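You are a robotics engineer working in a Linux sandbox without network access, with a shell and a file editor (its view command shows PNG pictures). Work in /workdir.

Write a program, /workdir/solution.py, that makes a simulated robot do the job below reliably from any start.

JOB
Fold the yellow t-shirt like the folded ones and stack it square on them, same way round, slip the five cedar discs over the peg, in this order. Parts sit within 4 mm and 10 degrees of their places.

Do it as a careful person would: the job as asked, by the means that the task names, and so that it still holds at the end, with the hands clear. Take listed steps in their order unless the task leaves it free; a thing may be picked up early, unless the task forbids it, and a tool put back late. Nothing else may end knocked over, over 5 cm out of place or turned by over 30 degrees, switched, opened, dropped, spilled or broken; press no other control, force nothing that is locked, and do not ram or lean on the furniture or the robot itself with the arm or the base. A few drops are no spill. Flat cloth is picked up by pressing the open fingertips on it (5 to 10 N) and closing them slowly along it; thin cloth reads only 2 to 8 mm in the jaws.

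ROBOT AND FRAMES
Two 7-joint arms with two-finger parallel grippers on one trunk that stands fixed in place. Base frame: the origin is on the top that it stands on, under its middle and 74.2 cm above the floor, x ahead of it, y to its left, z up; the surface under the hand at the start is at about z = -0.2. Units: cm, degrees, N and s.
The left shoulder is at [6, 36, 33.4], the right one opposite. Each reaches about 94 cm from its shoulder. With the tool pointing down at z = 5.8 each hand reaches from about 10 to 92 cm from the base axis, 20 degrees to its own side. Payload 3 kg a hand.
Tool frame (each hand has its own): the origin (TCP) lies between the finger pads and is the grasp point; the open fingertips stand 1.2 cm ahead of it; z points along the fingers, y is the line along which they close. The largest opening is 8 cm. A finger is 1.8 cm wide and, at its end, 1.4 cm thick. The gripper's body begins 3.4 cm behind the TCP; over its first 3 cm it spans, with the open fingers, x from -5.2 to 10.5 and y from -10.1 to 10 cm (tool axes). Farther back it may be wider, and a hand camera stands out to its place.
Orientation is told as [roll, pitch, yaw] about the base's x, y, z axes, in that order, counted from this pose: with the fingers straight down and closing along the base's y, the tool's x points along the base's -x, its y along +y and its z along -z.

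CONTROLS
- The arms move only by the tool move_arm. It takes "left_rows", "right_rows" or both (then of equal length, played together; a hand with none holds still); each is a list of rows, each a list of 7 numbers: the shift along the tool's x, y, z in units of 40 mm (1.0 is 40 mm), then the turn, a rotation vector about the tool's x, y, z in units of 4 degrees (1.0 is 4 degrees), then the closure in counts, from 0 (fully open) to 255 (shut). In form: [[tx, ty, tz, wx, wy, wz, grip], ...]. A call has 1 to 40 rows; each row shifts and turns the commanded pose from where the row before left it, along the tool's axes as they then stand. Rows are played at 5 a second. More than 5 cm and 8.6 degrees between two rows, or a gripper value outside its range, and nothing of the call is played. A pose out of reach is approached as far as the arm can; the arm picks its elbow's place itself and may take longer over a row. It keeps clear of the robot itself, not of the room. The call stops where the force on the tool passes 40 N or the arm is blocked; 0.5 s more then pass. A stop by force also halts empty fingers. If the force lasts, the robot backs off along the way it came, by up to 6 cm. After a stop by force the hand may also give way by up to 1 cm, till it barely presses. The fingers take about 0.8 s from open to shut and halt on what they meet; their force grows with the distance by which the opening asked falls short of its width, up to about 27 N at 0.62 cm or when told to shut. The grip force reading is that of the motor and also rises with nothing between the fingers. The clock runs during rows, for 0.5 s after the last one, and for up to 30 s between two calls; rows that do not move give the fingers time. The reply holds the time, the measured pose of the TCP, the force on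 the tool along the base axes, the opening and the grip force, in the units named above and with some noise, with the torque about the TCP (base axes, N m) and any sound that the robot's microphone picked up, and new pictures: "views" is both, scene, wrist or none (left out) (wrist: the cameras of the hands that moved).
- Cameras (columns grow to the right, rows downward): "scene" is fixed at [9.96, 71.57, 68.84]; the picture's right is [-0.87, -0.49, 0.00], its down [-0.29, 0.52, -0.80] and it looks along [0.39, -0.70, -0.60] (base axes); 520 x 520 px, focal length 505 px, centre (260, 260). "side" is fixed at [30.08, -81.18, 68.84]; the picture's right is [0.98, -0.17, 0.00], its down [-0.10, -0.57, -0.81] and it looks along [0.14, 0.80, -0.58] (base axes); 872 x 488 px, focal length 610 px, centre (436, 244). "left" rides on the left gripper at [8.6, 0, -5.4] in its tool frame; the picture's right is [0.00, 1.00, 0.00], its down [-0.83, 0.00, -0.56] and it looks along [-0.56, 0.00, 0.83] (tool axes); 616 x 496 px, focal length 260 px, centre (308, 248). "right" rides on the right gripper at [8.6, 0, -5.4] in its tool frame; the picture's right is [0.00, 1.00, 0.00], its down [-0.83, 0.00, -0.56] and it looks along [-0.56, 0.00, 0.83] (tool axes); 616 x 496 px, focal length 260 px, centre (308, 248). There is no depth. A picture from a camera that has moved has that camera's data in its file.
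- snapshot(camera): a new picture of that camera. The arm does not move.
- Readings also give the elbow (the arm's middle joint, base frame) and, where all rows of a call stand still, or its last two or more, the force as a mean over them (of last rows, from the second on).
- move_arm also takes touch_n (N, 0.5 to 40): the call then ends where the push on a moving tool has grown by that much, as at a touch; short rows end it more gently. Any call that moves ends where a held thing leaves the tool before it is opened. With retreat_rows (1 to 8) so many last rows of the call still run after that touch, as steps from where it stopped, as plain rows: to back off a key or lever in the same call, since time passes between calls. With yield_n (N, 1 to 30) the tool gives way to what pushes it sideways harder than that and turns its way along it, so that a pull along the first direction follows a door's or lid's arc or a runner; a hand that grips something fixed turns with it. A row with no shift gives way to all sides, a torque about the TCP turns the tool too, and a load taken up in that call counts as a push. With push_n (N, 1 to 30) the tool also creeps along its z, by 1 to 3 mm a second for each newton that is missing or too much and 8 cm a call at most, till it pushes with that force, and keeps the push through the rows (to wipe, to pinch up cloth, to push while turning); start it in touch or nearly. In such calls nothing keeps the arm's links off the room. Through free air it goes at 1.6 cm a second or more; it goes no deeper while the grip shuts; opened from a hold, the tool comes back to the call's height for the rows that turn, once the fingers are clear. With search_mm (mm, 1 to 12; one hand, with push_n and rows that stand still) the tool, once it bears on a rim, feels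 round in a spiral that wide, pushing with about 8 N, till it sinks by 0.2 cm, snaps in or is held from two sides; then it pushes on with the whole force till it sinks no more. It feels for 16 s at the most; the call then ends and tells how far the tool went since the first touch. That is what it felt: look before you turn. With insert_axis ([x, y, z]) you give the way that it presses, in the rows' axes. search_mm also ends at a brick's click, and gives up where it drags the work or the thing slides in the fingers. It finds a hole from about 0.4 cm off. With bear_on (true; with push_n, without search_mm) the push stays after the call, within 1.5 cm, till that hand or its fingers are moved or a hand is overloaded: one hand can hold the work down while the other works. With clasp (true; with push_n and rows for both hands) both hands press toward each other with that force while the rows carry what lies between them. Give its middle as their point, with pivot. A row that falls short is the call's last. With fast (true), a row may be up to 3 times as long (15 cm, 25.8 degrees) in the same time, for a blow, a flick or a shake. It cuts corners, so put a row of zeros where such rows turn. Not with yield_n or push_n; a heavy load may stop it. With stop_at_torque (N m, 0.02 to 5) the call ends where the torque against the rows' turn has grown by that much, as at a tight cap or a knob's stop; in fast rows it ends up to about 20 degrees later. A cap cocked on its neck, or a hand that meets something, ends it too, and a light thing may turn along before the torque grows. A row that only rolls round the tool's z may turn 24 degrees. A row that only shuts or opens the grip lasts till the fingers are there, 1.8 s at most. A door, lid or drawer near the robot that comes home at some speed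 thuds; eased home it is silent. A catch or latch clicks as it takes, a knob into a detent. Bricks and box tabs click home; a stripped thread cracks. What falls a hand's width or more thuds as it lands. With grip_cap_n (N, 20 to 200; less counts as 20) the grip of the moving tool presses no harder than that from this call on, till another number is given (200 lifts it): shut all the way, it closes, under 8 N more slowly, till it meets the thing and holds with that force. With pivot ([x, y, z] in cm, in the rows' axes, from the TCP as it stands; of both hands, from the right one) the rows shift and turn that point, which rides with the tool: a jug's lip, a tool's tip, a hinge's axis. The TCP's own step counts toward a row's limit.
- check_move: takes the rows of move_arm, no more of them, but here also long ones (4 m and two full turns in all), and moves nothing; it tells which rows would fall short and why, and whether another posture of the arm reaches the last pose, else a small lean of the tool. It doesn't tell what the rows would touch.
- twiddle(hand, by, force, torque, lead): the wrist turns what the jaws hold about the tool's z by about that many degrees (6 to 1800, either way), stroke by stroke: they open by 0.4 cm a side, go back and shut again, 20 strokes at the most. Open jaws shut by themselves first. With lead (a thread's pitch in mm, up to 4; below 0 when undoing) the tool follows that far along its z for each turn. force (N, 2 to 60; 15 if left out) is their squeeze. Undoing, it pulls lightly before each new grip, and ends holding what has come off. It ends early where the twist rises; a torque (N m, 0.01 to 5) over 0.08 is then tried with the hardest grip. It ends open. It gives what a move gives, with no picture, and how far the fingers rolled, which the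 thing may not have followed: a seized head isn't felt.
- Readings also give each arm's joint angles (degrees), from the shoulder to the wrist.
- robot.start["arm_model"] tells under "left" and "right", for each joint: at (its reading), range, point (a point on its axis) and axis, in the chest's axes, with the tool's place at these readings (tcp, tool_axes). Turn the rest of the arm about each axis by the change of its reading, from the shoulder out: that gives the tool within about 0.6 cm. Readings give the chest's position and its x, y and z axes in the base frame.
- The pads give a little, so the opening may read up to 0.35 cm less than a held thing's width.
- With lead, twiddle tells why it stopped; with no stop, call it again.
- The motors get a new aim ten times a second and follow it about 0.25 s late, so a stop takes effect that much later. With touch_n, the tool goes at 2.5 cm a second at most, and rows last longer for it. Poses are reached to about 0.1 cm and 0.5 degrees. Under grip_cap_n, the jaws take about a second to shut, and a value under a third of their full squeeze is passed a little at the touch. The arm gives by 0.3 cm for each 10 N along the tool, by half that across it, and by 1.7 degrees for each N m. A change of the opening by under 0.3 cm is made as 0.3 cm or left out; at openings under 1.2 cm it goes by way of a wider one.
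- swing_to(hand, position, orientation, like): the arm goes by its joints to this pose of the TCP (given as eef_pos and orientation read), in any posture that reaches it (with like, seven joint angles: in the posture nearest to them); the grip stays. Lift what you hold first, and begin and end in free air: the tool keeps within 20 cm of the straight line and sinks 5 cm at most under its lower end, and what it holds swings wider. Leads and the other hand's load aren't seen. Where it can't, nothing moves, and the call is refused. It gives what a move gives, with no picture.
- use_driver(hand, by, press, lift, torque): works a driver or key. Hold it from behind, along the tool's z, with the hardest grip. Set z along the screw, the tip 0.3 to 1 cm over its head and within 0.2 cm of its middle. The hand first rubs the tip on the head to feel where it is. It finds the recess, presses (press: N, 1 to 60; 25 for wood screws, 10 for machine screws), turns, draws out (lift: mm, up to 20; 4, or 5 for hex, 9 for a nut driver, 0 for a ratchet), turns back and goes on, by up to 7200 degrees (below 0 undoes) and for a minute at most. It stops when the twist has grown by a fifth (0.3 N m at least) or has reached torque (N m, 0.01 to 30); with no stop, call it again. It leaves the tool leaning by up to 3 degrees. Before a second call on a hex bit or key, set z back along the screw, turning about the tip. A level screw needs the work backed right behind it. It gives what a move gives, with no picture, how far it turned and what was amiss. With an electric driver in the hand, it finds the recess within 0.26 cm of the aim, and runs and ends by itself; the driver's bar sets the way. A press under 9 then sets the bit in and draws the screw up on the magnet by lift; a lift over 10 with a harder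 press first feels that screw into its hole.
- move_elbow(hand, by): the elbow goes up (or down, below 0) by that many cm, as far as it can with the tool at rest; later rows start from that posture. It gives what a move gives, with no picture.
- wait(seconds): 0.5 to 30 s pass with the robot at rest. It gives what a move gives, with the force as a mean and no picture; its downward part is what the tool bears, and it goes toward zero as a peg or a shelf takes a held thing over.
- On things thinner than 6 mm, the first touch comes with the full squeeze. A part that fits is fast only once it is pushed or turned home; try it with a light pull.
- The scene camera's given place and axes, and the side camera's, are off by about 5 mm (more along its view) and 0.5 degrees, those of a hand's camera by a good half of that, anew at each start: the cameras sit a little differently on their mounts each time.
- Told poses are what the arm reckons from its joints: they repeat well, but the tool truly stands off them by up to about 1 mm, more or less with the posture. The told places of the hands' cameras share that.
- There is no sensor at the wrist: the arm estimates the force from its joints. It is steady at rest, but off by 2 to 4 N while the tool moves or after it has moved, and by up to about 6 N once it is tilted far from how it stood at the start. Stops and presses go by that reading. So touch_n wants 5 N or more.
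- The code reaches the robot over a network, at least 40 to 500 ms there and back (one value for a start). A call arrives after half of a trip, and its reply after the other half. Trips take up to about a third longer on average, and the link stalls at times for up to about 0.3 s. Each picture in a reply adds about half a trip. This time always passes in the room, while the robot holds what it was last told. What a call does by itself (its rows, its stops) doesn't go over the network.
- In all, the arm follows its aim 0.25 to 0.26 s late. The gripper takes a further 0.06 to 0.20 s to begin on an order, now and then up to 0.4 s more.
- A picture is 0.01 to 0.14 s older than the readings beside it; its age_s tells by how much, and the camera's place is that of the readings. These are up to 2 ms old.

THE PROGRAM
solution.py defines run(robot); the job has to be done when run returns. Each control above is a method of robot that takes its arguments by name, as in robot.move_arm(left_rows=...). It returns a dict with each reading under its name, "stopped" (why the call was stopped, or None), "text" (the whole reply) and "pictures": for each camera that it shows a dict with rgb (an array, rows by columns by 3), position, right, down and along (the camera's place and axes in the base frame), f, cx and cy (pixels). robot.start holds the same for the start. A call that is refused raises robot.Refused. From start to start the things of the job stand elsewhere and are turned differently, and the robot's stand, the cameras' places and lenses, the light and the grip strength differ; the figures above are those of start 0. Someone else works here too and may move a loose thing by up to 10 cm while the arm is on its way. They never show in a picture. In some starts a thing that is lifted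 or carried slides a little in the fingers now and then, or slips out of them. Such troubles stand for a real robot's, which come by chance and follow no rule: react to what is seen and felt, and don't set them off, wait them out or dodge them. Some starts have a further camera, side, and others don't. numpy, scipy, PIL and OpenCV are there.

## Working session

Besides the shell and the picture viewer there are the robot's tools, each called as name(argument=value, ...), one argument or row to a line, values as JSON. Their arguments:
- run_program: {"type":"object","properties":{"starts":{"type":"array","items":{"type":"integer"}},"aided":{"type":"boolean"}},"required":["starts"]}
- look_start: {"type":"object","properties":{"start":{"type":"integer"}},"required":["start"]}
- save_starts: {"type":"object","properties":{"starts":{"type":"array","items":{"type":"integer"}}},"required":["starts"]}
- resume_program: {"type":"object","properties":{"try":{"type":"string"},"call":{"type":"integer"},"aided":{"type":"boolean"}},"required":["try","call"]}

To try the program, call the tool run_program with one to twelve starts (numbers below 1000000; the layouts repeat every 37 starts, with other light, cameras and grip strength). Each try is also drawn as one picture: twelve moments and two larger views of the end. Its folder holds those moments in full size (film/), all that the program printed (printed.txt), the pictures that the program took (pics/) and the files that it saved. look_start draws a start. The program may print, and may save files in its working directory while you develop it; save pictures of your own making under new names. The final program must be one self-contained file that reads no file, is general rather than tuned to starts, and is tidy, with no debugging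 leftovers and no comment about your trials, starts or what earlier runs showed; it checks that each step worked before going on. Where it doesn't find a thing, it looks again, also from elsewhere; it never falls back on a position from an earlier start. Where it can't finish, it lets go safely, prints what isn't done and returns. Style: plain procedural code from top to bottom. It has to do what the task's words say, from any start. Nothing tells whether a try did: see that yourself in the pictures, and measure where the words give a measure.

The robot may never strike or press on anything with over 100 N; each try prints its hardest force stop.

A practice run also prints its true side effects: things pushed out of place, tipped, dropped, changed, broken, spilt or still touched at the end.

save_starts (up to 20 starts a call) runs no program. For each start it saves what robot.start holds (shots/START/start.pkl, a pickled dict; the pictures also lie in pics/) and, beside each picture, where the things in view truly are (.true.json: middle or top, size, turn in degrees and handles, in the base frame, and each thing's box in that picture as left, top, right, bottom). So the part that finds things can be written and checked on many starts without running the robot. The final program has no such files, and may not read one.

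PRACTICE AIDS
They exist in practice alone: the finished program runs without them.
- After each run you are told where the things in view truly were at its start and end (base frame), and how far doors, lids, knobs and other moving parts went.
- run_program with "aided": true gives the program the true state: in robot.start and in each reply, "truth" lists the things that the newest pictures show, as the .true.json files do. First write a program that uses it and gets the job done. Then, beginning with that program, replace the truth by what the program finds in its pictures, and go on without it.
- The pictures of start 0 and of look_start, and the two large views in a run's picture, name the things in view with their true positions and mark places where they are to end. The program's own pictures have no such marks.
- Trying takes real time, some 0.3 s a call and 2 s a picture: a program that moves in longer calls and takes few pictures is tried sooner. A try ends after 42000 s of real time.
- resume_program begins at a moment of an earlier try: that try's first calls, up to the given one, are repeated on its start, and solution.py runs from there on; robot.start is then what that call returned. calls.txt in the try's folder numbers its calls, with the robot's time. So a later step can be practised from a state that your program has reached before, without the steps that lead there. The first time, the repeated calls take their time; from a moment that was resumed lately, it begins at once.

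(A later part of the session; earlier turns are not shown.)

View /workdir/view/peg.jpg

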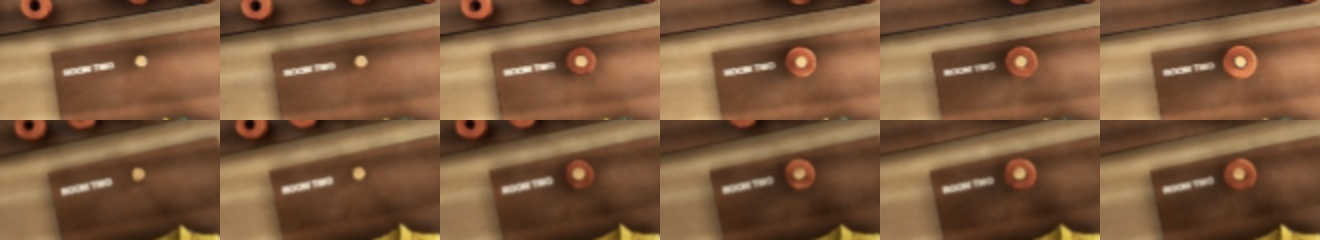

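```bash
cd /workdir; ls; wc -l src/*; cat src/1_base.py
```

```text
dev
pics
runs
shots
solution.py
src
src_v1
start0
view
  406 src/1_base.py
  276 src/2_vision.py
   97 src/3_model.py
  324 src/4_plan.py
  237 src/5_shirt.py
  219 src/6_discs.py
   16 src/7_run.py
 1575 total
"""Fold the yellow t-shirt, stack it on the folded ones, then slip the five cedar discs over the peg.

Units are cm, degrees and N, in the base frame. A hand's pose is [x, y, z, yaw, lean_x, lean_y]:
the lean tells which way, and by how many degrees, the wrist stands off from straight above the fingers.
"""
import itertools

import cv2
import numpy as np
from scipy import ndimage, optimize
from scipy.spatial.transform import Rotation

# The robot.
HANDS = ("left", "right")
SHOULDER = {"left": np.array([6.0, 36.0, 33.4]), "right": np.array([6.0, -36.0, 33.4])}
MID_YAW = {"left": -45.0, "right": 45.0}
DOWN = np.diag([-1.0, 1.0, -1.0])
CAMERA = np.array([8.6, 0.0, -5.4])
TIP = 1.2
HULL = np.array([(10.3, 2.3, -4.4), (10.3, -2.3, -4.4), (6, 0, -3.4), (3, 10, -3.4), (3, -10, -3.4), (-3, 10, -3.4),
                 (-3, -10, -3.4), (0, 5, -3.4), (0, -5, -3.4), (-5.2, 0, -3.4)])
# Its fixed parts as upright cylinders: x, y, radius, foot, top.
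POSTS = [(-1, 0, 2.5, 0, 120), (0, 0, 4.5, 0, 12), (5, 36, 10, 0, 60), (5, -36, 10, 0, 60),
         (6, 36, 13, 27, 40), (6, -36, 13, 27, 40)]
POLE_LEAN = 0.08
# An arm's joints: link length, offset and twist (Denavit-Hartenberg), angle at the reading 0, and the readings' range.
JOINTS = np.array([(0, 0, 0, 0, -164, 164), (0, 0, -90, 0, -99, 99), (0, 31.6, 90, 0, -164, 164), (8.25, 0, 90, 0, 40, 174),
                   (-8.25, 38.4, -90, 0, -164, 164), (0, 0, 90, 180, -33, 179), (8.8, 20.7, 90, 180, -209, 119)])
# An elbow that is bent more than this makes the hand press unsteadily.
STEADY_ELBOW = 163
SENSE = {"left": np.array([-1, 1, -1, -1, -1, -1, -1]), "right": np.array([1, 1, 1, -1, 1, -1, 1])}
# An arm's shape as balls: link, x, y, z, radius. The first eight are its foot and upper arm.
BALLS = np.array([(0, 0, 0, -28, 10), (0, 0, 0, -20, 7), (0, 0, 0, -12, 6.5), (0, 0, -7, 0, 6.4), (1, 0, 0, 7, 6.7), (1, 0, 0, 0, 6),
                  (1, 0, -10, 2, 6), (1, 0, -17, 0, 5.7), (2, 0, 0, -8, 6), (2, 8.25, 5.5, 0, 5.5), (3, 0, 0, 5.5, 5.5),
                  (3, -8.25, 8, 0, 5.8), (4, 0, 0, -23, 5.6), (4, 0, 5, -17, 4.3), (4, 0, 8.5, -10, 3.9), (4, 0, 8, 0, 5.2),
                  (4, 0, 0, 0, 5), (5, 8.8, 3.5, 0, 4.6), (5, 8.8, -2, 0, 4.6), (6, 0, 0, -12.7, 4.6), (6, 0, 7.3, -6.2, 4.3),
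                  (6, 0, -7.3, -6.2, 4.3), (6, -2.2, 0, -6, 3.6), (6, 8.4, 0, -6, 3.7), (6, 0, 0, -1, 2.8)])

# The flat shirt: u runs across from its middle line, v from the hem to the collar.
HALF_SHIRT = np.array([[0, 0], [15.9, 0], [15.9, 25], [18.5, 22.5], [24.7, 29], [13.3, 37], [6.2, 40.3],
                       [5.3, 41.6], [3.5, 39.9], [0, 39.5]])
SHIRT = np.vstack([HALF_SHIRT, HALF_SHIRT[::-1] * [-1, 1]])
SHIRT_LENGTH, DOT = HALF_SHIRT[:, 1].max(), np.array([0.0, 30.0])
HEM, SLEEVE, SEAM = HALF_SHIRT[[1, 4, 5]]
# The two-handed holds that open a shirt out, from the last one back to the first.
STEPS = ("crease", "edge", "diagonal", "sleeves")
PINCH_Z, LAY_Z, CLEAR_Z = 1.8, 2.8, 17.0
# The wider a pinch, the more layers it takes: a corner, both the front and the back, or those and the flaps under them.
CORNER_PINCH, CREASE_PINCH, WIDE_PINCH = 3.3, 4.5, 7.0
LEAST_GAP = {CORNER_PINCH: 0.08, CREASE_PINCH: 0.27, WIDE_PINCH: 0.54}
# The strip is made this much narrower than the pile, as its shoulders spread when it hangs doubled.
SPREAD = 1.8
# The knit is taut between two hands once it is drawn out by this much.
STRETCH = 1.7
PILE_TOP, NEAT = 4.8, 2.5
# A style tells for each hand: how far the elbow is swung; the wrist's outward lean at the pinch, at the top of the lay and
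# at its end; its forward lean at the top and at the end; its twist at the pinch, and how that changes on the way up.
# The rows are: usual, least, most, and the scale of the cost.
STYLE = np.tile([(0, 15, 15, 15, 0, 0, 0, 0), (-90, -22, -40, -22, -40, -32, -85, -60),
                 (90, 20, 45, 20, 40, 12, 85, 60), (50, 20, 30, 20, 30, 10, 40, 30)], 2)
# A lay on the table ends with this much more forward lean, and the one on the pile has this much more outward lean.
BOW, TUCK = 17, 8
MOVE_COST = 40

# The cedar discs.
DISCS, DISC_RADIUS, DISC_HEIGHT = 5, 1.8, 1.6
BOARD_TOP, PEG_TOP = 0.8, 9.6

# Maps of the table are indexed [x, y], with PX cells a centimetre.
PX = 5
MAP_CORNER = np.array([-15.0, -110.0])
CELLS = MAP_CORNER + np.indices((115 * PX, 185 * PX)).transpose(1, 2, 0) / PX

# The robot, its last readings, and what has been found out about the table.
world = {}


# ---------------------------------------------------------------- geometry

def unit(angle):
    return np.stack([np.cos(np.radians(angle)), np.sin(np.radians(angle))], -1)


def heading(v):
    return np.degrees(np.arctan2(v[..., 1], v[..., 0]))


def length(v):
    return np.linalg.norm(v, axis=-1)


def wrap(angle):
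    return (angle + 180) % 360 - 180


def frame_at(origin, angle):
    """A plane frame is three rows: its origin and its two axes."""
    return np.array([origin, unit(angle), unit(angle + 90)])


def out_of(frame, points):
    points = np.asarray(points, float)
    return (frame[..., :1, :] if points.ndim > 1 else frame[..., 0, :]) + points @ frame[..., 1:, :]


def into(frame, points):
    return (points - frame[0]) @ frame[1:].T


def resample(polygon, step):
    closed = np.vstack([polygon, polygon[:1]])
    walked = np.r_[0, np.cumsum(length(np.diff(closed, axis=0)))]
    return np.stack([np.interp(np.arange(0, walked[-1], step), walked, c) for c in closed.T], 1)


def sample(grid, points):
    cells = (np.asarray(points, float)[..., :2] - MAP_CORNER) * PX
    return ndimage.map_coordinates(grid, cells.reshape(-1, 2).T, order=1, mode="nearest").reshape(cells.shape[:-1])


def depth_in(mask):
    """The distance to a region's rim: above zero inside it, below zero outside."""
    inside, outside = (cv2.distanceTransform(m.astype(np.uint8), cv2.DIST_L2, 0) for m in (mask, ~mask))
    return np.clip(np.where(mask, inside - 0.5, 0.5 - outside) / PX, -200, 200)


def region(polygon):
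    corners = np.round((polygon - MAP_CORNER)[:, ::-1] * PX * 16).astype(np.int32)
    return cv2.fillPoly(np.zeros(CELLS.shape[:2], np.uint8), [corners], 1, shift=4) > 0


# ---------------------------------------------------------------- the arms

def place(hand, xy, z, yaw, lean=(0, 0)):
    """A pose, or many, with the yaw counted within the wrist's range."""
    xy, lean = np.asarray(xy, float), np.asarray(lean, float)
    mid = heading(xy[..., :2] - SHOULDER[hand][:2]) + MID_YAW[hand]
    return np.stack(np.broadcast_arrays(xy[..., 0], xy[..., 1], z, mid + wrap(yaw - mid), lean[..., 0], lean[..., 1]), -1)


def raised(q, by):
    return q + np.array([0, 0, by, 0, 0, 0])


def backed(q, by):
    """A pose drawn back along its fingers."""
    return q - np.r_[by * tool_axes(q)[:, 2], 0, 0, 0]


def tool_axes(q):
    rows = q.reshape(-1, 6)
    lean = Rotation.from_rotvec(rows[:, [5, 4, 3]] * [-1, 1, 0], degrees=True).as_matrix()
    yaw = Rotation.from_rotvec(rows[:, [5, 4, 3]] * [0, 0, 1], degrees=True).as_matrix()
    return (lean @ yaw @ DOWN).reshape(q.shape[:-1] + (3, 3))


def reading(hand, name):
    return world["reply"][hand + "_" + name]


def measured_axes(hand):
    return Rotation.from_euler("xyz", reading(hand, "orientation"), degrees=True).as_matrix() @ DOWN


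def pose(hand):
    axes, position = measured_axes(hand), reading(hand, "eef_pos")
    lean = unit(heading(-axes[:, 2])) * np.degrees(np.arccos(np.clip(-axes[2, 2], -1, 1)))
    upright = Rotation.from_rotvec([lean[1], -lean[0], 0], degrees=True).as_matrix() @ axes
    return place(hand, position, position[2], heading(-upright[:, 0]), lean)


def is_at(hand, q):
    off = pose(hand) - q
    return length(off[:3]) < 1.2 and length(wrap(off[3:])) < 6


def clear_of_work(hand):
    """A hand's pose, lifted over all that is on the table."""
    return raised(pose(hand), max(0, world["table_z"] + CLEAR_Z - pose(hand)[2]))


def clearance(q, points, gap):
    """How far points keep from the fingers, the palm and the camera of a hand at these poses."""
    local = (points - q[..., None, :3]) @ tool_axes(q)
    local[..., 1] = abs(local[..., 1])
    boxes = np.array([[(-0.9, gap / 2, -3.4), (0.9, gap / 2 + 1.7, TIP)], [(-4, 0, -25), (4, 10.1, -3.4)],
                      [(-5.2, 0, -25), (11, 2.5, -3.4)]])
    return np.min([length(local - np.clip(local, low, high)).min(-1) for low, high in boxes], axis=0)


def hand_room(hand, q):
    """By how many cm poses keep within the wrist's turn and the hand clear of the things on the table."""
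    hull = q[..., None, :3] + HULL @ np.swapaxes(tool_axes(q), -1, -2)
    room = [(175 - abs(wrap(q[..., 3] - heading(q[..., :3] - SHOULDER[hand]) - MID_YAW[hand]))) / 4,
            2 + 3 * (hull[..., 2].min(-1) - world["table_z"] - 0.6)]
    for depth, top in world["obstacles"].values():
        room.append(2 * np.maximum(-sample(depth, hull), hull[..., 2] - world["table_z"] - top).min(-1))
    if "peg" in world:
        room.append(2 * clearance(q, world["peg"] - np.outer([0, 2.5, 5, 7.5], (0, 0, 1)), 6) - 3)
    return np.min(room, axis=0)


def leeway(hand, q):
    """By how many cm poses keep within the arm's reach and clear of the robot and the things on the table."""
    axes = tool_axes(q)
    along = axes[..., 2]
    stem = q[..., :3] - 20.7 * along
    outward = (stem - SHOULDER[hand]) * [1, 1, 0]
    offset = outward - along * np.sum(outward * along, -1, keepdims=True)
    wrist = stem - 8.8 * offset / length(offset)[..., None]
    span = length(wrist - SHOULDER[hand])
    twist = abs(wrap(q[..., 3] - heading(outward) - MID_YAW[hand]))
    room = [70.5 - span, span - 22.5, length(outward) - 21, (158 - twist) / 4, hand_room(hand, q)]
    hull = q[..., None, :3] + HULL @ np.swapaxes(axes, -1, -2)
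    for x, y, radius, foot, top in POSTS:
        parts = [(hull, 1.0), (stem[..., None, :], 5.0)] + [(wrist[..., None, :], 8.0)] * int(y != SHOULDER[hand][1])
        for points, thick in parts:
            over = abs(points[..., 2] - (foot + top) / 2) - (top - foot) / 2
            room.append(np.maximum(np.hypot(points[..., 0] - x, points[..., 1] - y) - radius, over).min(-1) - thick)
    return np.min(room, axis=0)


def links(hand, joints):
    """The origin and the three axes of each of an arm's links. The last is the tool."""
    turns = unit(joints * SENSE[hand] + JOINTS[:, 3])[..., None]
    origin, (x, y, z) = SHOULDER[hand], np.eye(3)
    frames = np.empty(joints.shape + (4, 3))
    for i, ((reach, offset), (cos, sin)) in enumerate(zip(JOINTS[:, :2], unit(JOINTS[:, 2]))):
        y, z = cos * y + sin * z, cos * z - sin * y
        origin = origin + reach * x + offset * z
        x, y = turns[..., i, 0, :] * x + turns[..., i, 1, :] * y, turns[..., i, 0, :] * y - turns[..., i, 1, :] * x
        for row, vector in enumerate((origin, x, y, z)):
            frames[..., i, row, :] = vector
    return frames


def postures(hand, joints, path):
    """An arm's joints along a path of poses. Like the robot, it turns them as little as it can at each step."""
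    goals, found = tool_axes(path), []
    for i in range(path.shape[-2]):
        for _ in range(3 if i else 10):
            frames = links(hand, joints)
            points, axes = frames[..., 0, :], frames[..., 3, :] * SENSE[hand][:, None]
            rates = np.concatenate([np.cross(axes, points[..., 6:, :] - points) / 40, axes], -1)
            miss = np.concatenate([(path[..., i, :3] - points[..., 6, :]) / 40,
                                   np.cross(frames[..., 6, 1:, :], goals[..., i, :, :], axisb=-2).sum(-2) / 2], -1)
            step = np.degrees(rates @ np.linalg.solve(np.swapaxes(rates, -1, -2) @ rates + 0.002 * np.eye(6), miss[..., None]))[..., 0]
            joints = joints + step * 40 / np.maximum(40, length(step))[..., None]
        found.append(joints)
    return np.stack(found, -2)


def upright(hand, q, swung=0.0):
    """Joints from which an arm comes to a pose with its elbow upright, or swung aside."""
    sense, azimuth = SENSE[hand][0], heading(q[..., :3] - 20 * tool_axes(q)[..., 2] - SHOULDER[hand])
    return np.stack(np.broadcast_arrays(sense * azimuth - swung, 15, swung, 110, 0, 55, sense * (azimuth - q[..., 3])), -1)


def posture_at(hand, q, swung):
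    return postures(hand, upright(hand, q, swung), q[None])[0]


def balls_of(hand, joints):
    middles = out_of(links(hand, joints)[..., BALLS[:, 0].astype(int), :, :], BALLS[:, None, 1:4])[..., 0, :]
    return np.concatenate([middles, 0 * middles[..., :1] + BALLS[:, 4:]], -1)


def gap_between(a, b):
    """The least gap between two sets of balls (x, y, z, radius)."""
    squares = length(a[..., :3])[..., None] ** 2 + length(b[..., None, :, :3]) ** 2 - 2 * a[..., :3] @ np.swapaxes(b[..., :3], -1, -2)
    return (np.sqrt(abs(squares)) - a[..., 3:] - b[..., None, :, 3]).min((-1, -2))


def cramped(room):
    """A fault that grows as a room falls below 3 cm, and steeply near 0."""
    return sum(slope * np.maximum(0, start - room) for start, slope in ((3, 0.5), (1.3, 2.5), (0.2, 6)))


def rehearse(paths, starts):
    """Go through the hands' paths in thought. Gives faults for joint limits, reach and collisions."""
    rooms, arms = [], []
    for hand, path in paths.items():
        joints = postures(hand, starts[hand], path)
        arms.append(balls_of(hand, joints))
        x, y, z, radius = np.moveaxis(arms[-1], -1, 0)
        rooms += [np.minimum((joints - JOINTS[:, 4]) / 5, (JOINTS[:, 5] - joints) / (5, 4, 5, 2, 5, 5, 5)).min(-1),
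                  3.2 - 2 * length(arms[-1][..., -1, :3] + tool_axes(path)[..., 2] - path[..., :3]),
                  (np.hypot(x + POLE_LEAN * z, y) - radius - np.interp(z, (6, 14), (6, 4.2))).min(-1),
                  gap_between(arms[-1][..., :8, :], arms[-1][..., 13:, :]) - 2.5,
                  np.where(path[..., 2] < world["table_z"] + PINCH_Z + 0.3, (STEADY_ELBOW - joints[..., 3]) / 6, 3),
                  hand_room(hand, path) + 0.5]
    if len(arms) == 2:
        rooms.append(gap_between(*arms) - 1.5)
    return cramped(np.concatenate(np.broadcast_arrays(*rooms), -1))


# ---------------------------------------------------------------- moving

def counts(gap):
    return float(np.clip(255 * (1 - gap / 8), 0, 255))


def play(rows, **options):
    world["reply"] = world["robot"].move_arm(**{hand + "_rows": r for hand, r in rows.items()}, **options)
    return not world["reply"]["stopped"]


def rows_through(hand, path):
    position, axes, rows = np.array(reading(hand, "eef_pos")), measured_axes(hand), []
    for q, turned in zip(path, tool_axes(path)):
        step = np.r_[axes.T @ (q[:3] - position), Rotation.from_matrix(axes.T @ turned).as_rotvec(degrees=True)]
        rows.append([*map(float, step / 4), counts(world["gap"][hand])])
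        position, axes = q[:3], turned
    return rows


def follow(paths, **options):
    """Play a row for each pose of the hands' paths. True if the hands arrived."""
    for first in range(0, max(map(len, paths.values())), 40):
        parts = {hand: path[first:first + 40] for hand, path in paths.items()}
        rows = {hand: rows_through(hand, part) for hand, part in parts.items()}
        stride = max(max(length(row[:3]) / 1.22, length(row[3:6]) / 2.1) for r in rows.values() for row in r)
        if stride > 3 or not play(rows, **options, **({"fast": True} if stride > 1 else {})):
            return False
        if not all(is_at(hand, part[-1]) for hand, part in parts.items()):
            return False
    return True


def go(*stops, speed=22.0, turn=38.0, gap=None, **options):
    """Move through stops, each a dict of a pose for every moving hand. True if the hands arrived.

    Where an arm falls short on the way, it cuts that corner."""
    ways = {hand: np.array([pose(hand)] + [stop[hand] for stop in stops]) for hand in stops[0]}
    if gap is not None:
        world["gap"].update(dict.fromkeys(ways, gap))
    steps = np.diff(list(ways.values()), axis=1)
    seconds = np.maximum(length(steps[..., :3]) / speed, length(steps[..., 3:]) / turn).max(0)
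    due = np.r_[0, np.cumsum(5 * seconds + 1e-6)]
    ticks = np.linspace(0, due[-1], int(np.ceil(due[-1])) + 1)[1:]
    paths = {hand: np.stack([np.interp(ticks, due, c) for c in way.T], 1) for hand, way in ways.items()}
    for _ in range(3):
        if follow(paths, **options):
            return True
        off = sum(length((path - pose(hand)) / (1, 1, 1, 2, 2, 2)) for hand, path in paths.items())
        if world["reply"]["stopped"] or len(off) == 1:
            break
        paths = {hand: path[min(np.argmin(off) + 2, len(off) - 1):] for hand, path in paths.items()}
    return False


def swing_straight(hand, q, joints):
    robot = world["robot"]
    try:
        world["reply"] = robot.swing_to(
            hand=hand, position=q[:3].tolist(), like=joints.tolist(),
            orientation=Rotation.from_matrix(tool_axes(q) @ DOWN).as_euler("xyz", degrees=True).tolist())
    except robot.Refused:
        return False
    return is_at(hand, q)


def swing(hand, q, swung=0.0):
    """Lift a hand and bring it to a pose by the arm's joints, with the elbow upright or swung aside. True if it arrived.

    Where the direct way is barred, it swings to where it has more room and goes straight on from there."""
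    if not is_at(hand, clear_of_work(hand)):
        go({hand: clear_of_work(hand)})
    roomy = np.array([44, 0.7 * SHOULDER[hand][1], 30])
    way = np.linspace(q, np.r_[roomy, q[3:]], 9)
    joints = postures(hand, upright(hand, q, swung), way)
    if swing_straight(hand, q, joints[0]):
        return True
    go({hand: np.r_[0.75 * pose(hand)[:3] + 0.25 * roomy, pose(hand)[3:]]})
    return any(swing_straight(hand, way[i], joints[i]) for i in (0, 2, 4, 8)) and go({hand: q}, speed=15)


def bring(stop, swung=(0, 0)):
    """Lift the hands off the work and swing them to these poses, in the order that keeps the arms farthest apart."""
    if not all(is_at(hand, clear_of_work(hand)) for hand in stop):
        go({hand: clear_of_work(hand) for hand in stop})
    swung, order = dict(zip(HANDS, swung)), list(stop)
    joints = {hand: posture_at(hand, q, swung[hand]) for hand, q in stop.items()}
    if len(stop) == 2:
        left, right = (balls_of(hand, np.linspace(reading(hand, "joint angles"), joints[hand], 16)) for hand in HANDS)
        left_first, right_first = (min(gap_between(left[1:], right[i]).min(), gap_between(right[1:], left[-1 - i]).min()) for i in (0, -1))
        order = HANDS if left_first > right_first else HANDS[::-1]
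    barred = [hand for hand in order if not (is_at(hand, stop[hand]) or swing_straight(hand, stop[hand], joints[hand]))]
    return all([swing(hand, stop[hand], swung[hand]) for hand in barred])


def touch_down(hand, q):
    """Lower a hand slowly toward a pose until it touches. True if it touched."""
    go({hand: q}, speed=1.0, touch_n=6)
    return bool(world["reply"]["stopped"])


def grip(hands, gaps, **options):
    world["gap"].update(dict.fromkeys(hands, gaps[-1]))
    return play(dict.fromkeys(hands, [[0, 0, 0, 0, 0, 0, counts(gap)] for gap in gaps]), **options)


def let_go(hands, gap):
    """Open the fingers and draw them back."""
    grip(hands, [gap])
    return go({hand: backed(pose(hand), 7) for hand in hands})
```

```bash
cd /workdir; cat src/6_discs.py src/7_run.py
```

```text
# ---------------------------------------------------------------- the discs

def strain(room):
    return 1.4 * np.maximum(0, 2.5 - room) ** 2


def make_way_for(hand):
    other = HANDS[hand == "left"]
    azimuth = -100 * np.sign(MID_YAW[other])
    aside = place(other, SHOULDER[other][:2] + 34 * unit(azimuth), 36, azimuth)
    if not is_at(other, aside):
        swing(other, aside)


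def locate_peg():
    """Find the peg as the right hand reckons it, from two views half a turn apart."""
    make_way_for("right")
    yaws, peg, seen = np.arange(0, 180, 15), world["peg"], []
    yaw = yaws[np.argmax(np.minimum(*[leeway("right", eye_pose("right", peg, 27, yaws + turn, 34.2)) for turn in (0, 180)]))]
    for turn in (0, 180):
        swing("right", eye_pose("right", peg, 27, yaw + turn, 34.2))
        for _ in range(4):
            go({"right": eye_pose("right", peg, 27, yaw + turn, 34.2)}, gap=8)
            aim, peg = peg, find_peg(picture("right"), peg, 5)
            if peg is None:
                return False
            if length(peg - aim) < 0.4:
                break
        seen.append(peg)
    world["peg"] = np.mean(seen, axis=0)
    return True


def view_of(spot):
    make_way_for("right")
    return view_from_above("right", spot, 38, 0)


def loose_discs(pic, on_rim):
    for spots in [False, True] if on_rim else [False]:
        discs = [disc for disc in find_discs(pic, 2.2, spots) if length(disc - world["peg"][:2]) > 2.4
                 and length(disc - pic["position"][:2]) < 28 and sample(world["obstacles"]["pile"][0], disc) < 0]
        if discs:
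            break
    return discs


def look_for_discs(everywhere):
    """Locate the peg anew if it has moved, and find the discs that lie loose round it or farther off."""
    pic = view_of(world["peg"])
    peg = find_peg(pic, world["peg"], 12)
    if peg is not None and length(peg - world["peg_from_above"]) > 0.2:
        world["peg"] = peg
        locate_peg()
        pic = view_of(world["peg"])
        peg = find_peg(pic, world["peg"], 2)
        world["peg_from_above"] = world["peg"] if peg is None else peg
    discs = [disc + (world["peg"] - world["peg_from_above"])[:2] for disc in loose_discs(pic, everywhere)]
    around = frame_at(world["peg"][:2], heading(world["work"][1]))
    for offset in [(-5, -25), (-5, 18), (18, -24), (18, 10), (5, -50), (-16, -14)]:
        if everywhere and not discs:
            discs = loose_discs(view_of(out_of(around, offset)), True)
    return discs


def stood_off(q, by):
    """A pose shifted the way that the hand leans."""
    return q + np.r_[by * min(length(q[4:]) / 20, 1) * unit(heading(q[4:])), 0, 0, 0, 0]


def way_down(q):
    """Stops from high over a disc down to it: along the fingers, and more steeply at the end."""
    return [raised(backed(q, 13 / np.cos(np.radians(length(q[4:])))), 2.5), raised(backed(q, 1.2), 1.4), q]


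def shortfall(hand, way):
    return world["robot"].check_move(**{hand + "_rows": rows_through(hand, np.array(way))})["text"]


def plan_grasp(discs, failed):
    """A hand and a pose for picking up one of the discs, with the fingers and the hand clear of all else."""
    yaw, lean = (g.ravel() for g in np.meshgrid(np.arange(0, 360, 6), (0, 12, -12, 24, -19, -24, -28, 35, 44)))
    choices = []
    for index, disc in enumerate(discs):
        others = np.array([np.r_[other, world["table_z"] + 1.6] for other in discs if other is not disc] + [(0, 0, -50)])
        for hand in HANDS:
            poses = place(hand, disc, world["table_z"] + 1.6, yaw, lean[:, None] * unit(yaw))
            lowest = (HULL @ np.swapaxes(tool_axes(poses), -1, -2))[..., 2].min(-1) + 1.6
            crowded = np.maximum(0, DISC_RADIUS + 1 - clearance(poses, others, 5.6))
            costs = (3 * strain(leeway(hand, poses) + 0.5) + 25 * crowded ** 2 + 1000 * (lowest < 0.3)
                     + abs(lean) / 8 + 5 * (hand == "left") + 2 * index)
            for _, missed in filter(lambda grasp: grasp[0] == hand and length(grasp[1][:2] - disc) < 1.5, failed):
                costs += 15 + 60 * (length(wrap(poses[:, 3:] - missed[3:])) < 25)
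            choices += [(costs[i], hand, poses[i]) for i in np.argsort(costs)[:30] if costs[i] < 250]
    for _, hand, q in sorted(choices, key=lambda choice: choice[0]):
        make_way_for(hand)
        if "no clear posture" not in shortfall(hand, way_down(stood_off(q, 1.3))[::2]):
            return hand, q
    return None


def has_disc(hand):
    return world["gap"][hand] == 0 and reading(hand, "finger_gap") > 0.85 * DISC_HEIGHT


def come_over_disc(hand, q, top):
    """Come over a disc and look once more. Gives the pose put right (None if the disc is gone), and whether its hole shows."""
    grip([hand], [8])
    if swing(hand, way_down(q)[0]):
        pic = picture(hand)
        for on_rim in (False, True):
            for disc in find_discs(pic, top - 0.6 * on_rim, on_rim):
                if length(disc - q[:2]) < 2.4:
                    return np.r_[disc, q[2:]], not on_rim
    return None, False


def lower_to_disc(hand, q, opening):
    """Lower the fingers until they touch or are at the pose. Gives the fingertips' height over the table."""
    if go(*[{hand: stop} for stop in way_down(q)[:-1]], speed=12, gap=opening) and touch_down(hand, q):
        go({hand: raised(pose(hand), 0.1)})
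    return pose(hand)[2] - TIP - world["table_z"]


def set_disc_down(hand, spot):
    """Carry the disc to the bare spot and put it down there, level as it was picked up."""
    now = pose(hand)
    turns = np.arange(-180, 180, 15)
    poses = place(hand, spot, world["table_z"] + 3.2, now[3] + turns, length(now[4:]) * unit(heading(now[4:]) + turns))
    q = poses[np.argmin(strain(leeway(hand, poses) - 3) + abs(poses[:, 3] - now[3]) / 100)]
    go(*[{hand: stop} for stop in way_down(now)[1::-1]], speed=16)
    if has_disc(hand) and swing(hand, raised(q, 14)) and has_disc(hand):
        go({hand: q}, speed=16)
    if has_disc(hand) and touch_down(hand, raised(pose(hand), q[2] - 2.2 - pose(hand)[2])):
        go({hand: raised(pose(hand), 0.15)})
    held = has_disc(hand)
    let_go([hand], 5.6)
    return held and length(pose(hand)[:2] - spot[:2]) < 7


def fetch_disc(hand, q, spot):
    """Pick a disc up and bring it to the bare spot. Close to the robot, the fingers take it with their front edges."""
    q = come_over_disc(hand, q, 2.2)[0]
    for short in [] if q is None else np.arange(0, 1.7, 0.15):
        if "fall short" not in shortfall(hand, way_down(stood_off(q, short))):
            if lower_to_disc(hand, stood_off(q, short), 5.6) < 1.8:
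                grip([hand], [4.5, 0, 0])
            if has_disc(hand):
                return set_disc_down(hand, spot)
            let_go([hand], 5.6)
            break
    return False


def grip_centred(spot):
    """Take the disc from the bare spot, centring it in the right hand by closing twice, a quarter turn apart.

    A disc that stands on its rim is leant over instead, so that it falls flat."""
    make_way_for("right")
    q, flat = come_over_disc("right", np.r_[spot[:2], world["table_z"] + TIP + 0.2, spot[3:]], DISC_HEIGHT)
    if q is None:
        return False
    if lower_to_disc("right", q, 6.5) < 0.6:
        grip(["right"], [4.5, 4, 0, 5])
        go({"right": pose("right") - (0, 0, 0, 90, 0, 0)}, turn=80)
        grip(["right"], [4, 0, 0])
    now, width = pose("right"), reading("right", "finger_gap")
    if has_disc("right") and flat and abs(width - 2 * DISC_RADIUS) < 0.45:
        return True
    if has_disc("right") and not flat:
        lean = 33 * unit(now[3] + 90) if width < 3.4 else 42 * unit(now[3])
        go({"right": raised(now, 2.5)}, {"right": np.r_[raised(now, 1.9)[:4], lean]}, speed=8)
    let_go(["right"], width + 1.8 if has_disc("right") else 6.5)
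    return False


def slip_over_peg(spot):
    """Bring the held disc over the peg, feel it on, and let it go as far down as the hand gets."""
    peg, now = world["peg"], pose("right")
    on_top = place("right", peg, now[2] + PEG_TOP, heading(peg - SHOULDER["right"]) + 45)
    if go({"right": raised(now, PEG_TOP + 3)}, {"right": raised(on_top, 3)}, {"right": raised(on_top, 1)}):
        for feeling in ({}, {"search_mm": 4}):
            if has_disc("right") and touch_down("right", raised(on_top, -1.2)) and pose("right")[2] > on_top[2] - 0.5:
                grip(["right"], [0] * 8, push_n=7, **feeling)
        for _ in range(3):
            if has_disc("right") and -2 < pose("right")[2] - on_top[2] < -0.5:
                touch_down("right", raised(pose("right"), peg[2] - 2.7 - pose("right")[2]))
    on_peg = has_disc("right") and pose("right")[2] < on_top[2] - 0.9 and length(pose("right")[:2] - peg[:2]) < 1.5
    if has_disc("right") and not on_peg:
        set_disc_down("right", spot)
        locate_peg()
    else:
        let_go(["right"], 5.6)
    return on_peg


def thread_discs():
    """Slip the discs over the peg, one by one. True if all are on it."""
    for name, top in (("low", BOARD_TOP), ("pile", PILE_TOP + 3.5)):
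        world["obstacles"][name] = (world["obstacles"][name][0], top)
    world["peg_from_above"] = world["peg"] + (0, 0, 1)
    spot, failed, count, worked = bare_spot(world["free"]), [], 0, True
    for _ in range(3 * DISCS):
        discs = [] if worked else [disc for disc in loose_discs(view_of(spot), True) if length(disc - spot[:2]) < 12]
        discs += [disc for disc in look_for_discs(count < DISCS and not discs) if all(length(disc - seen) > 2.5 for seen in discs)]
        if not discs:
            break
        discs.sort(key=lambda disc: length(disc - spot[:2]))
        worked = length(discs[0] - spot[:2]) < 1.5
        if not worked:
            grasp = plan_grasp(discs, failed)
            worked = grasp is not None and fetch_disc(*grasp, spot)
            if grasp is not None and not worked:
                failed.append(grasp)
        worked = worked and grip_centred(spot) and slip_over_peg(spot)
        count += worked
    return count >= DISCS and not discs


# ---------------------------------------------------------------- the job

def run(robot):
    world.update(robot=robot, reply=robot.start, gap=dict.fromkeys(HANDS, 8), table_z=0.0, obstacles={}, lay_costs={},
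                 moves_left=40, missed=0, creases=0, tried=[])
    found = survey()
    if not found:
        print("The pile, the peg or the shirt wasn't found.")
    fault = fold_shirt() if found else np.inf
    if fault > NEAT:
        print("Not done: the shirt isn't folded and stacked squarely.")
    if not (np.isfinite(fault) and thread_discs()):
        print("Not done: not all five discs are on the peg.")
    look_from({hand: clear_of_work(hand) for hand in HANDS})
```

```bash
cd /workdir; cat src/2_vision.py
```

```text
# ---------------------------------------------------------------- seeing

def eye_pose(hand, spot, height, yaw, tilt=0.0):
    """The pose with the hand's camera over a spot, looking down, or by tilt degrees ahead."""
    q = place(hand, spot, world["table_z"] + height, yaw, unit(yaw) * (34.2 - tilt))
    q[..., :3] -= tool_axes(q) @ CAMERA
    return q


def picture(hand):
    return world["robot"].snapshot(camera=hand)["pictures"][hand]


def seen_at(pic, points):
    """The colours that a hand's picture shows at these points, and whether it sees them past its open fingers."""
    rays = points - pic["position"]
    ahead = np.maximum(rays @ np.asarray(pic["along"]), 1e-3)
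    right, down = rays @ np.asarray(pic["right"]) / ahead, rays @ np.asarray(pic["down"]) / ahead
    col, row = pic["cx"] + pic["f"] * right - 0.5, pic["cy"] + pic["f"] * down - 0.5
    smooth = cv2.GaussianBlur(pic["rgb"].astype(np.float32), (0, 0), 0.7)
    rgb = cv2.remap(smooth, col.astype(np.float32), row.astype(np.float32), cv2.INTER_LINEAR) + 4
    seen = (col > 1) & (col < smooth.shape[1] - 2) & (row > 1) & (down < 0.7) & ((down < 0.26) | (abs(right) < 0.3))
    return rgb, seen


def top_view(pic, height):
    return seen_at(pic, np.dstack([CELLS, np.full(CELLS.shape[:2], world["table_z"] + height)]))


def redness(rgb):
    return (rgb[..., 0] - rgb[..., 1]) / np.maximum(rgb[..., 0], rgb[..., 1])


def yellowness(rgb):
    return 1 - rgb[..., 2] / rgb[..., 1] - 1.3 * abs(redness(rgb))


def tidied(mask, operation, size):
    kernel = cv2.getStructuringElement(cv2.MORPH_ELLIPSE, (int(size * PX) | 1,) * 2)
    return cv2.morphologyEx(mask.astype(np.uint8), operation, kernel) > 0


def largest(mask):
    labels, count = ndimage.label(mask)
    return labels == 1 + np.argmax(np.bincount(labels.ravel())[1:]) if count else mask


def area(mask):
    return mask.sum() / PX ** 2


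def outline_of(mask):
    contours = cv2.findContours(mask.astype(np.uint8), cv2.RETR_EXTERNAL, cv2.CHAIN_APPROX_NONE)[0]
    return resample(MAP_CORNER + max(contours, key=len)[:, 0, ::-1] / PX, 0.7)


def box_of(outline, angle):
    """The rectangle that an outline follows best, as a frame (x within 45 degrees of angle) and its size."""
    angles = angle + np.arange(-45, 45, 0.5)
    spans = [np.percentile(outline @ unit(angles + turn).T, [7, 93], axis=0) for turn in (0, 90)]
    best = np.argmin(np.diff(spans[0], axis=0) * np.diff(spans[1], axis=0))
    frame = frame_at((0, 0), angles[best])
    low, high = into(frame, outline).min(0), into(frame, outline).max(0)
    return frame_at(out_of(frame, (low + high) / 2), angles[best]), high - low


def find_pile(pic):
    """The top folded shirt: a frame whose x runs from its collar to its fold, and its size."""
    rgb, seen = top_view(pic, 4.2)
    green = -redness(rgb)
    bright = seen & (rgb[..., 1] > 0.4 * np.percentile(rgb[..., 1][seen], 80)) & (rgb[..., 1] > 0.9 * rgb[..., 2])
    level = (np.percentile(green[bright], 40) + np.sort(green[bright])[-150 * PX ** 2:].min()) / 2
    labels = ndimage.label(tidied(bright & (green > level), cv2.MORPH_OPEN, 0.8))[0]
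    patches = 1 + np.flatnonzero(np.bincount(labels.ravel())[1:] > 200 * PX ** 2)
    for label in sorted(patches, key=lambda patch: -green[labels == patch].mean()):
        mask = ndimage.binary_fill_holes(labels == label)
        frame, size = box_of(outline_of(mask), 0)
        if size[0] < size[1]:
            frame, size = box_of(outline_of(mask), heading(frame[2]))
        if size[0] < 30 and area(mask) > 0.7 * size.prod():
            along = into(frame, CELLS[mask])[:, 0]
            if np.sum(along > size[0] / 2 - 2) < np.sum(along < 2 - size[0] / 2):
                frame = frame_at(frame[0], heading(-frame[1]))
            return {"frame": frame, "size": size, "mask": mask, "level": level, "whole": seen[tidied(mask, cv2.MORPH_DILATE, 2)].all()}
    return None


def find_shirt(pic, height=0.5):
    """The yellow shirt as seen from above, with the place of the red dot of its print if that shows."""
    rgb, seen = top_view(pic, height)
    yellow = yellowness(rgb)
    lit = seen & (world["on_table"] > -4) & (rgb[..., 1] > 25)
    if area(lit) < 150:
        return None
    cloth = np.sort(yellow[lit])[-100 * PX ** 2]
    if cloth < max(np.percentile(yellow[lit], 30), 0) + 0.22:
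        return None
    wood = np.median(yellow[lit & (yellow < cloth - 0.2)]).clip(0)
    mask = tidied(lit & (yellow > (cloth + wood) / 2), cv2.MORPH_OPEN, 0.6)
    tint = redness(rgb) - np.median(redness(rgb)[lit])
    printed = tidied(mask, cv2.MORPH_DILATE, 5) & lit & (abs(tint) > 0.15) & (world["free"] > 1) & (rgb.max(-1) > 50)
    printed &= (tint < 0) | (rgb[..., 0] > 0.7 * np.median(rgb[..., 0][lit]))
    mask = ndimage.binary_fill_holes(largest(tidied(mask | tidied(printed, cv2.MORPH_OPEN, 0.6), cv2.MORPH_CLOSE, 1.4)))
    if area(mask) < 100:
        return None
    red = (redness(rgb) - np.median(redness(rgb)[mask])) * (mask & (rgb[..., 0] > 0.75 * np.median(rgb[..., 0][mask])))
    labels = ndimage.label(tidied(red > max(0.14, red.max() / 2), cv2.MORPH_OPEN, 1.2))[0]
    dot = (labels > 0) & (labels == labels.flat[np.argmax(cv2.blur(red - yellow, (2 * PX, 2 * PX)) + 9 * (labels > 0))])
    return {"mask": mask, "depth": depth_in(mask), "outline": outline_of(mask), "rgb": rgb,
            "dot": CELLS[dot].mean(0) if area(dot) > 3 else None,
            "whole": seen[tidied(mask, cv2.MORPH_DILATE, 1)].all()}


def ring_of(grid, radius):
    """A map's values on a circle round each cell."""
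    return np.array([np.roll(grid, shift, (0, 1)) for shift in np.round(unit(np.arange(0, 360, 30)) * radius * PX).astype(int)])


def peaks_of(score, least):
    peaks = (score == ndimage.maximum_filter(score, 3 * PX)) & (score > least)
    spots = []
    for peak, top in sorted(zip(CELLS[peaks].tolist(), score[peaks]), key=lambda found: -found[1]):
        weights = np.maximum(0, score - top / 2) * (length(CELLS - peak) < 1.2)
        spots.append(np.average(CELLS.reshape(-1, 2), axis=0, weights=weights.ravel()))
    return spots


def find_peg(pic, near, within):
    """The peg, from a picture taken about straight above it: a spot of pale wood with the brown board all round."""
    rgb, seen = top_view(pic, near[2] - world["table_z"])
    pale = np.log(cv2.GaussianBlur(np.maximum(2 * rgb[..., 1] - rgb[..., 2], 4), (0, 0), 0.15 * PX))
    score = pale - ring_of(pale, 1.6).max(0)
    spots = peaks_of(score * (seen & (length(CELLS - near[:2]) < within) & (rgb[..., 2] < 0.85 * rgb[..., 0])), 0.2)
    return np.r_[spots[0], near[2]] if spots else None


def find_discs(pic, height=2.2, on_rim=False):
    """The middles of orange rings whose tops are at about this height over the table, or of any small orange spots."""
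    rgb, seen = top_view(pic, height)
    orange = cv2.GaussianBlur(rgb[..., 0] - rgb[..., 1], (0, 0), 0.12 * PX) * seen
    ring, around = np.sort(ring_of(orange, 1.2), axis=0), np.sort(ring_of(orange, DISC_RADIUS + 0.9), axis=0)
    score = np.minimum(ring[1] - orange, 1.3 * (ring[1] - around[6])) / (abs(ring[6]) + 15)
    if on_rim:
        spot = cv2.GaussianBlur(orange, (0, 0), 0.8 * PX)
        score = 1.25 * (spot - around[10]) / (abs(spot) + 15) * ring_of(seen, 3).all(0)
    return peaks_of(score * (world["on_table"] > 0), 0.25)


def find_edge(pic, middle, angle, reach):
    """The table's edge that lies toward angle from a spot: its outward normal and its offset along that."""
    best = (-np.inf, None, None)
    offsets = np.arange(8, 60, 0.5)
    for normal in angle + np.arange(-8, 8.1, 1):
        points = out_of(frame_at(middle, normal), np.stack(np.meshgrid(offsets, np.arange(-reach, reach), indexing="ij"), -1))
        rgb, seen = seen_at(pic, np.dstack([points, np.full(points.shape[:2], world["table_z"])]))
        wood = np.minimum(yellowness(rgb), 0.15) + 0.1 * np.log(rgb[..., 1])
        drop = np.where(seen[:-3] & seen[3:], np.clip(wood[:-3] - wood[3:], -0.3, 0.3), 0).mean(1)
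        drop = ndimage.gaussian_filter1d(drop, 1)
        if drop.max() > best[0]:
            best = (drop.max(), unit(normal), middle @ unit(normal) + offsets[np.argmax(drop)] + 0.75)
    return best[1:]


def map_table(pics):
    """Note where the table ends, which part of it is bare, and the middle of the room for folding."""
    pile = world["pile"]["frame"]
    far, far_at = find_edge(pics["right"], out_of(pile, (-5, -40)), heading(pile[1]), 22)
    side, side_at = find_edge(pics["right"], out_of(pile, (-8, -40)), heading(far) - 90, 20)
    world["on_table"] = np.minimum(far_at - CELLS @ far, side_at - CELLS @ side).astype(np.float32)
    world["work"] = frame_at(np.linalg.solve([far, side], [far_at - 20, (side_at + pile[0] @ side + 10) / 2]), heading(far))
    views = {hand: top_view(pic, 0.5) for hand, pic in pics.items()}
    nearer = length(CELLS - pics["left"]["position"][:2]) < length(CELLS - pics["right"]["position"][:2]) + 20
    things = np.zeros(CELLS.shape[:2], bool)
    for hand, share in (("left", nearer), ("right", ~(nearer & views["left"][1]))):
        rgb, seen = views[hand]
        seen = seen & (world["on_table"] > 1.5)
        things |= seen & share & (redness(rgb) > np.median(redness(rgb)[seen]) + 0.14) & (rgb[..., 0] > 35)
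    labels = ndimage.label(tidied(things, cv2.MORPH_OPEN, 1.0))[0]
    things = (labels > 0) & (np.bincount(labels.ravel())[labels] > 25 * PX ** 2)
    stack = tidied(world["pile"]["mask"], cv2.MORPH_DILATE, 1.5)
    bare = ~(things | tidied(stack, cv2.MORPH_DILATE, 3))
    for x, y, radius, foot, top in POSTS:
        bare &= (CELLS[..., 0] > x + min(radius, 9)) | (abs(CELLS[..., 1] - y) > radius)
    world.update(bare=depth_in(bare), free=np.minimum(depth_in(bare), world["on_table"]))
    world["obstacles"].update(low=(depth_in(things), 3.0), pile=(depth_in(stack) + 1.2, PILE_TOP + 1.5))


def bare_spot(room):
    """A pose of the right hand just over the table, where there is room and both hands reach."""
    room = np.minimum(room, 13) - 0.05 * length(CELLS - world["peg"][:2])
    spots = CELLS[::PX, ::PX][((room > 1) & (CELLS[..., 1] < world["peg"][1]))[::PX, ::PX]]
    poses = {hand: place(hand, spots, world["table_z"] + 3.2, heading(spots - SHOULDER[hand][:2]) + 2 * MID_YAW[hand]) for hand in HANDS}
    return poses["right"][np.argmax(sample(room, spots) + 5 * np.minimum(leeway("right", poses["right"]), 4)
                                    + 0.5 * np.minimum(leeway("left", poses["left"]), 4))]


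def feel_table(shirt):
    """Find the table's height with the right hand's fingertips."""
    q = bare_spot(np.minimum(world["free"], -shirt["depth"]))
    look_from({"left": rest_pose("left"), "right": raised(q, 14)})
    if go({"right": q}, gap=3):
        for _ in range(4):
            if touch_down("right", raised(q, -4.5)):
                grip(["right"], [3] * 5, push_n=9)
            if reading("right", "ft_force")[2] > 5.5:
                world["table_z"] = pose("right")[2] - TIP
                return go({"right": raised(q, 14)})
    return False


def look_from(stop):
    """Bring the hands to these poses and open the fingers out of the cameras' view."""
    bring(stop)
    if any(world["gap"][hand] < 8 for hand in stop):
        grip(stop, [8])


def view_from_above(hand, spot, height, tilt, aside=()):
    """A hand's picture from over a spot. It faces the table's far edge, unless the arm has more room otherwise."""
    poses = eye_pose(hand, spot, height, heading(world["work"][1]) + np.array([0, 30, -30, 60, -60, 90, -90, 130, 180]), tilt)
    look_from({hand: poses[np.argmax(np.minimum(leeway(hand, poses), 3))], **{other: rest_pose(other) for other in aside}})
    return picture(hand)


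def rest_pose(hand):
    return place(hand, (40, 52) if hand == "left" else (30, -66), 34, -30 if hand == "left" else 30)


def survey():
    """Find the pile, the peg, the table's edges and height, and the room to work in."""
    for spot, beside in [((48, 12), (6, 0)), ((55, 28), (8, 3)), ((45, -8), (8, -3)), ((35, 20), (3, 0)), ((60, 5), (7, 0))]:
        look_from({"left": eye_pose("left", spot, 52, 0, 8), "right": eye_pose("right", np.add(spot, (0, -50)), 50, 0, 8)})
        pile = find_pile(picture("left"))
        if pile is None:
            continue
        ahead = frame_at(pile["frame"][0], wrap(4 * heading(pile["frame"][1])) / 4)
        before_pile = out_of(ahead, np.subtract((-pile["size"][0] / 2, 0), beside))
        look_from({"left": eye_pose("left", before_pile, 48, heading(ahead[1]), 12),
                   "right": eye_pose("right", out_of(ahead, (-2, -46)), 52, heading(ahead[1]), 10)})
        pics = {hand: picture(hand) for hand in HANDS}
        pile, peg = find_pile(pics["left"]), find_peg(pics["left"], np.r_[before_pile, PEG_TOP], 9)
        if pile is None or peg is None or length(pile["frame"][0] - ahead[0]) > 12:
            continue
        world.update(pile=pile, peg=peg)
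        map_table(pics)
        shirt = find_shirt(pics["right"]) or look_at_shirt()
        if shirt and feel_table(shirt) and look_at_pile():
            world["peg"][2] = world["table_z"] + PEG_TOP
            map_table(pics)
            return True
    return False


def over_pile():
    return view_from_above("left", world["pile"]["frame"][0], 44, 8, ["right"])


def look_at_pile():
    pile = find_pile(over_pile())
    if pile and pile["whole"]:
        world["pile"] = pile
    return pile is world["pile"]


def look_at_shirt():
    """See the whole shirt from above with the right hand's camera, from several places if need be."""
    shirt = None
    for spot in out_of(world["work"], [(0, 0), (0, 25), (-12, -15), (10, -10)]):
        if shirt:
            spot = (shirt["outline"].min(0) + shirt["outline"].max(0)) / 2
        shirt = find_shirt(view_from_above("right", spot, 50, 10, ["left"]))
        if shirt and shirt["whole"]:
            break
    return shirt
```

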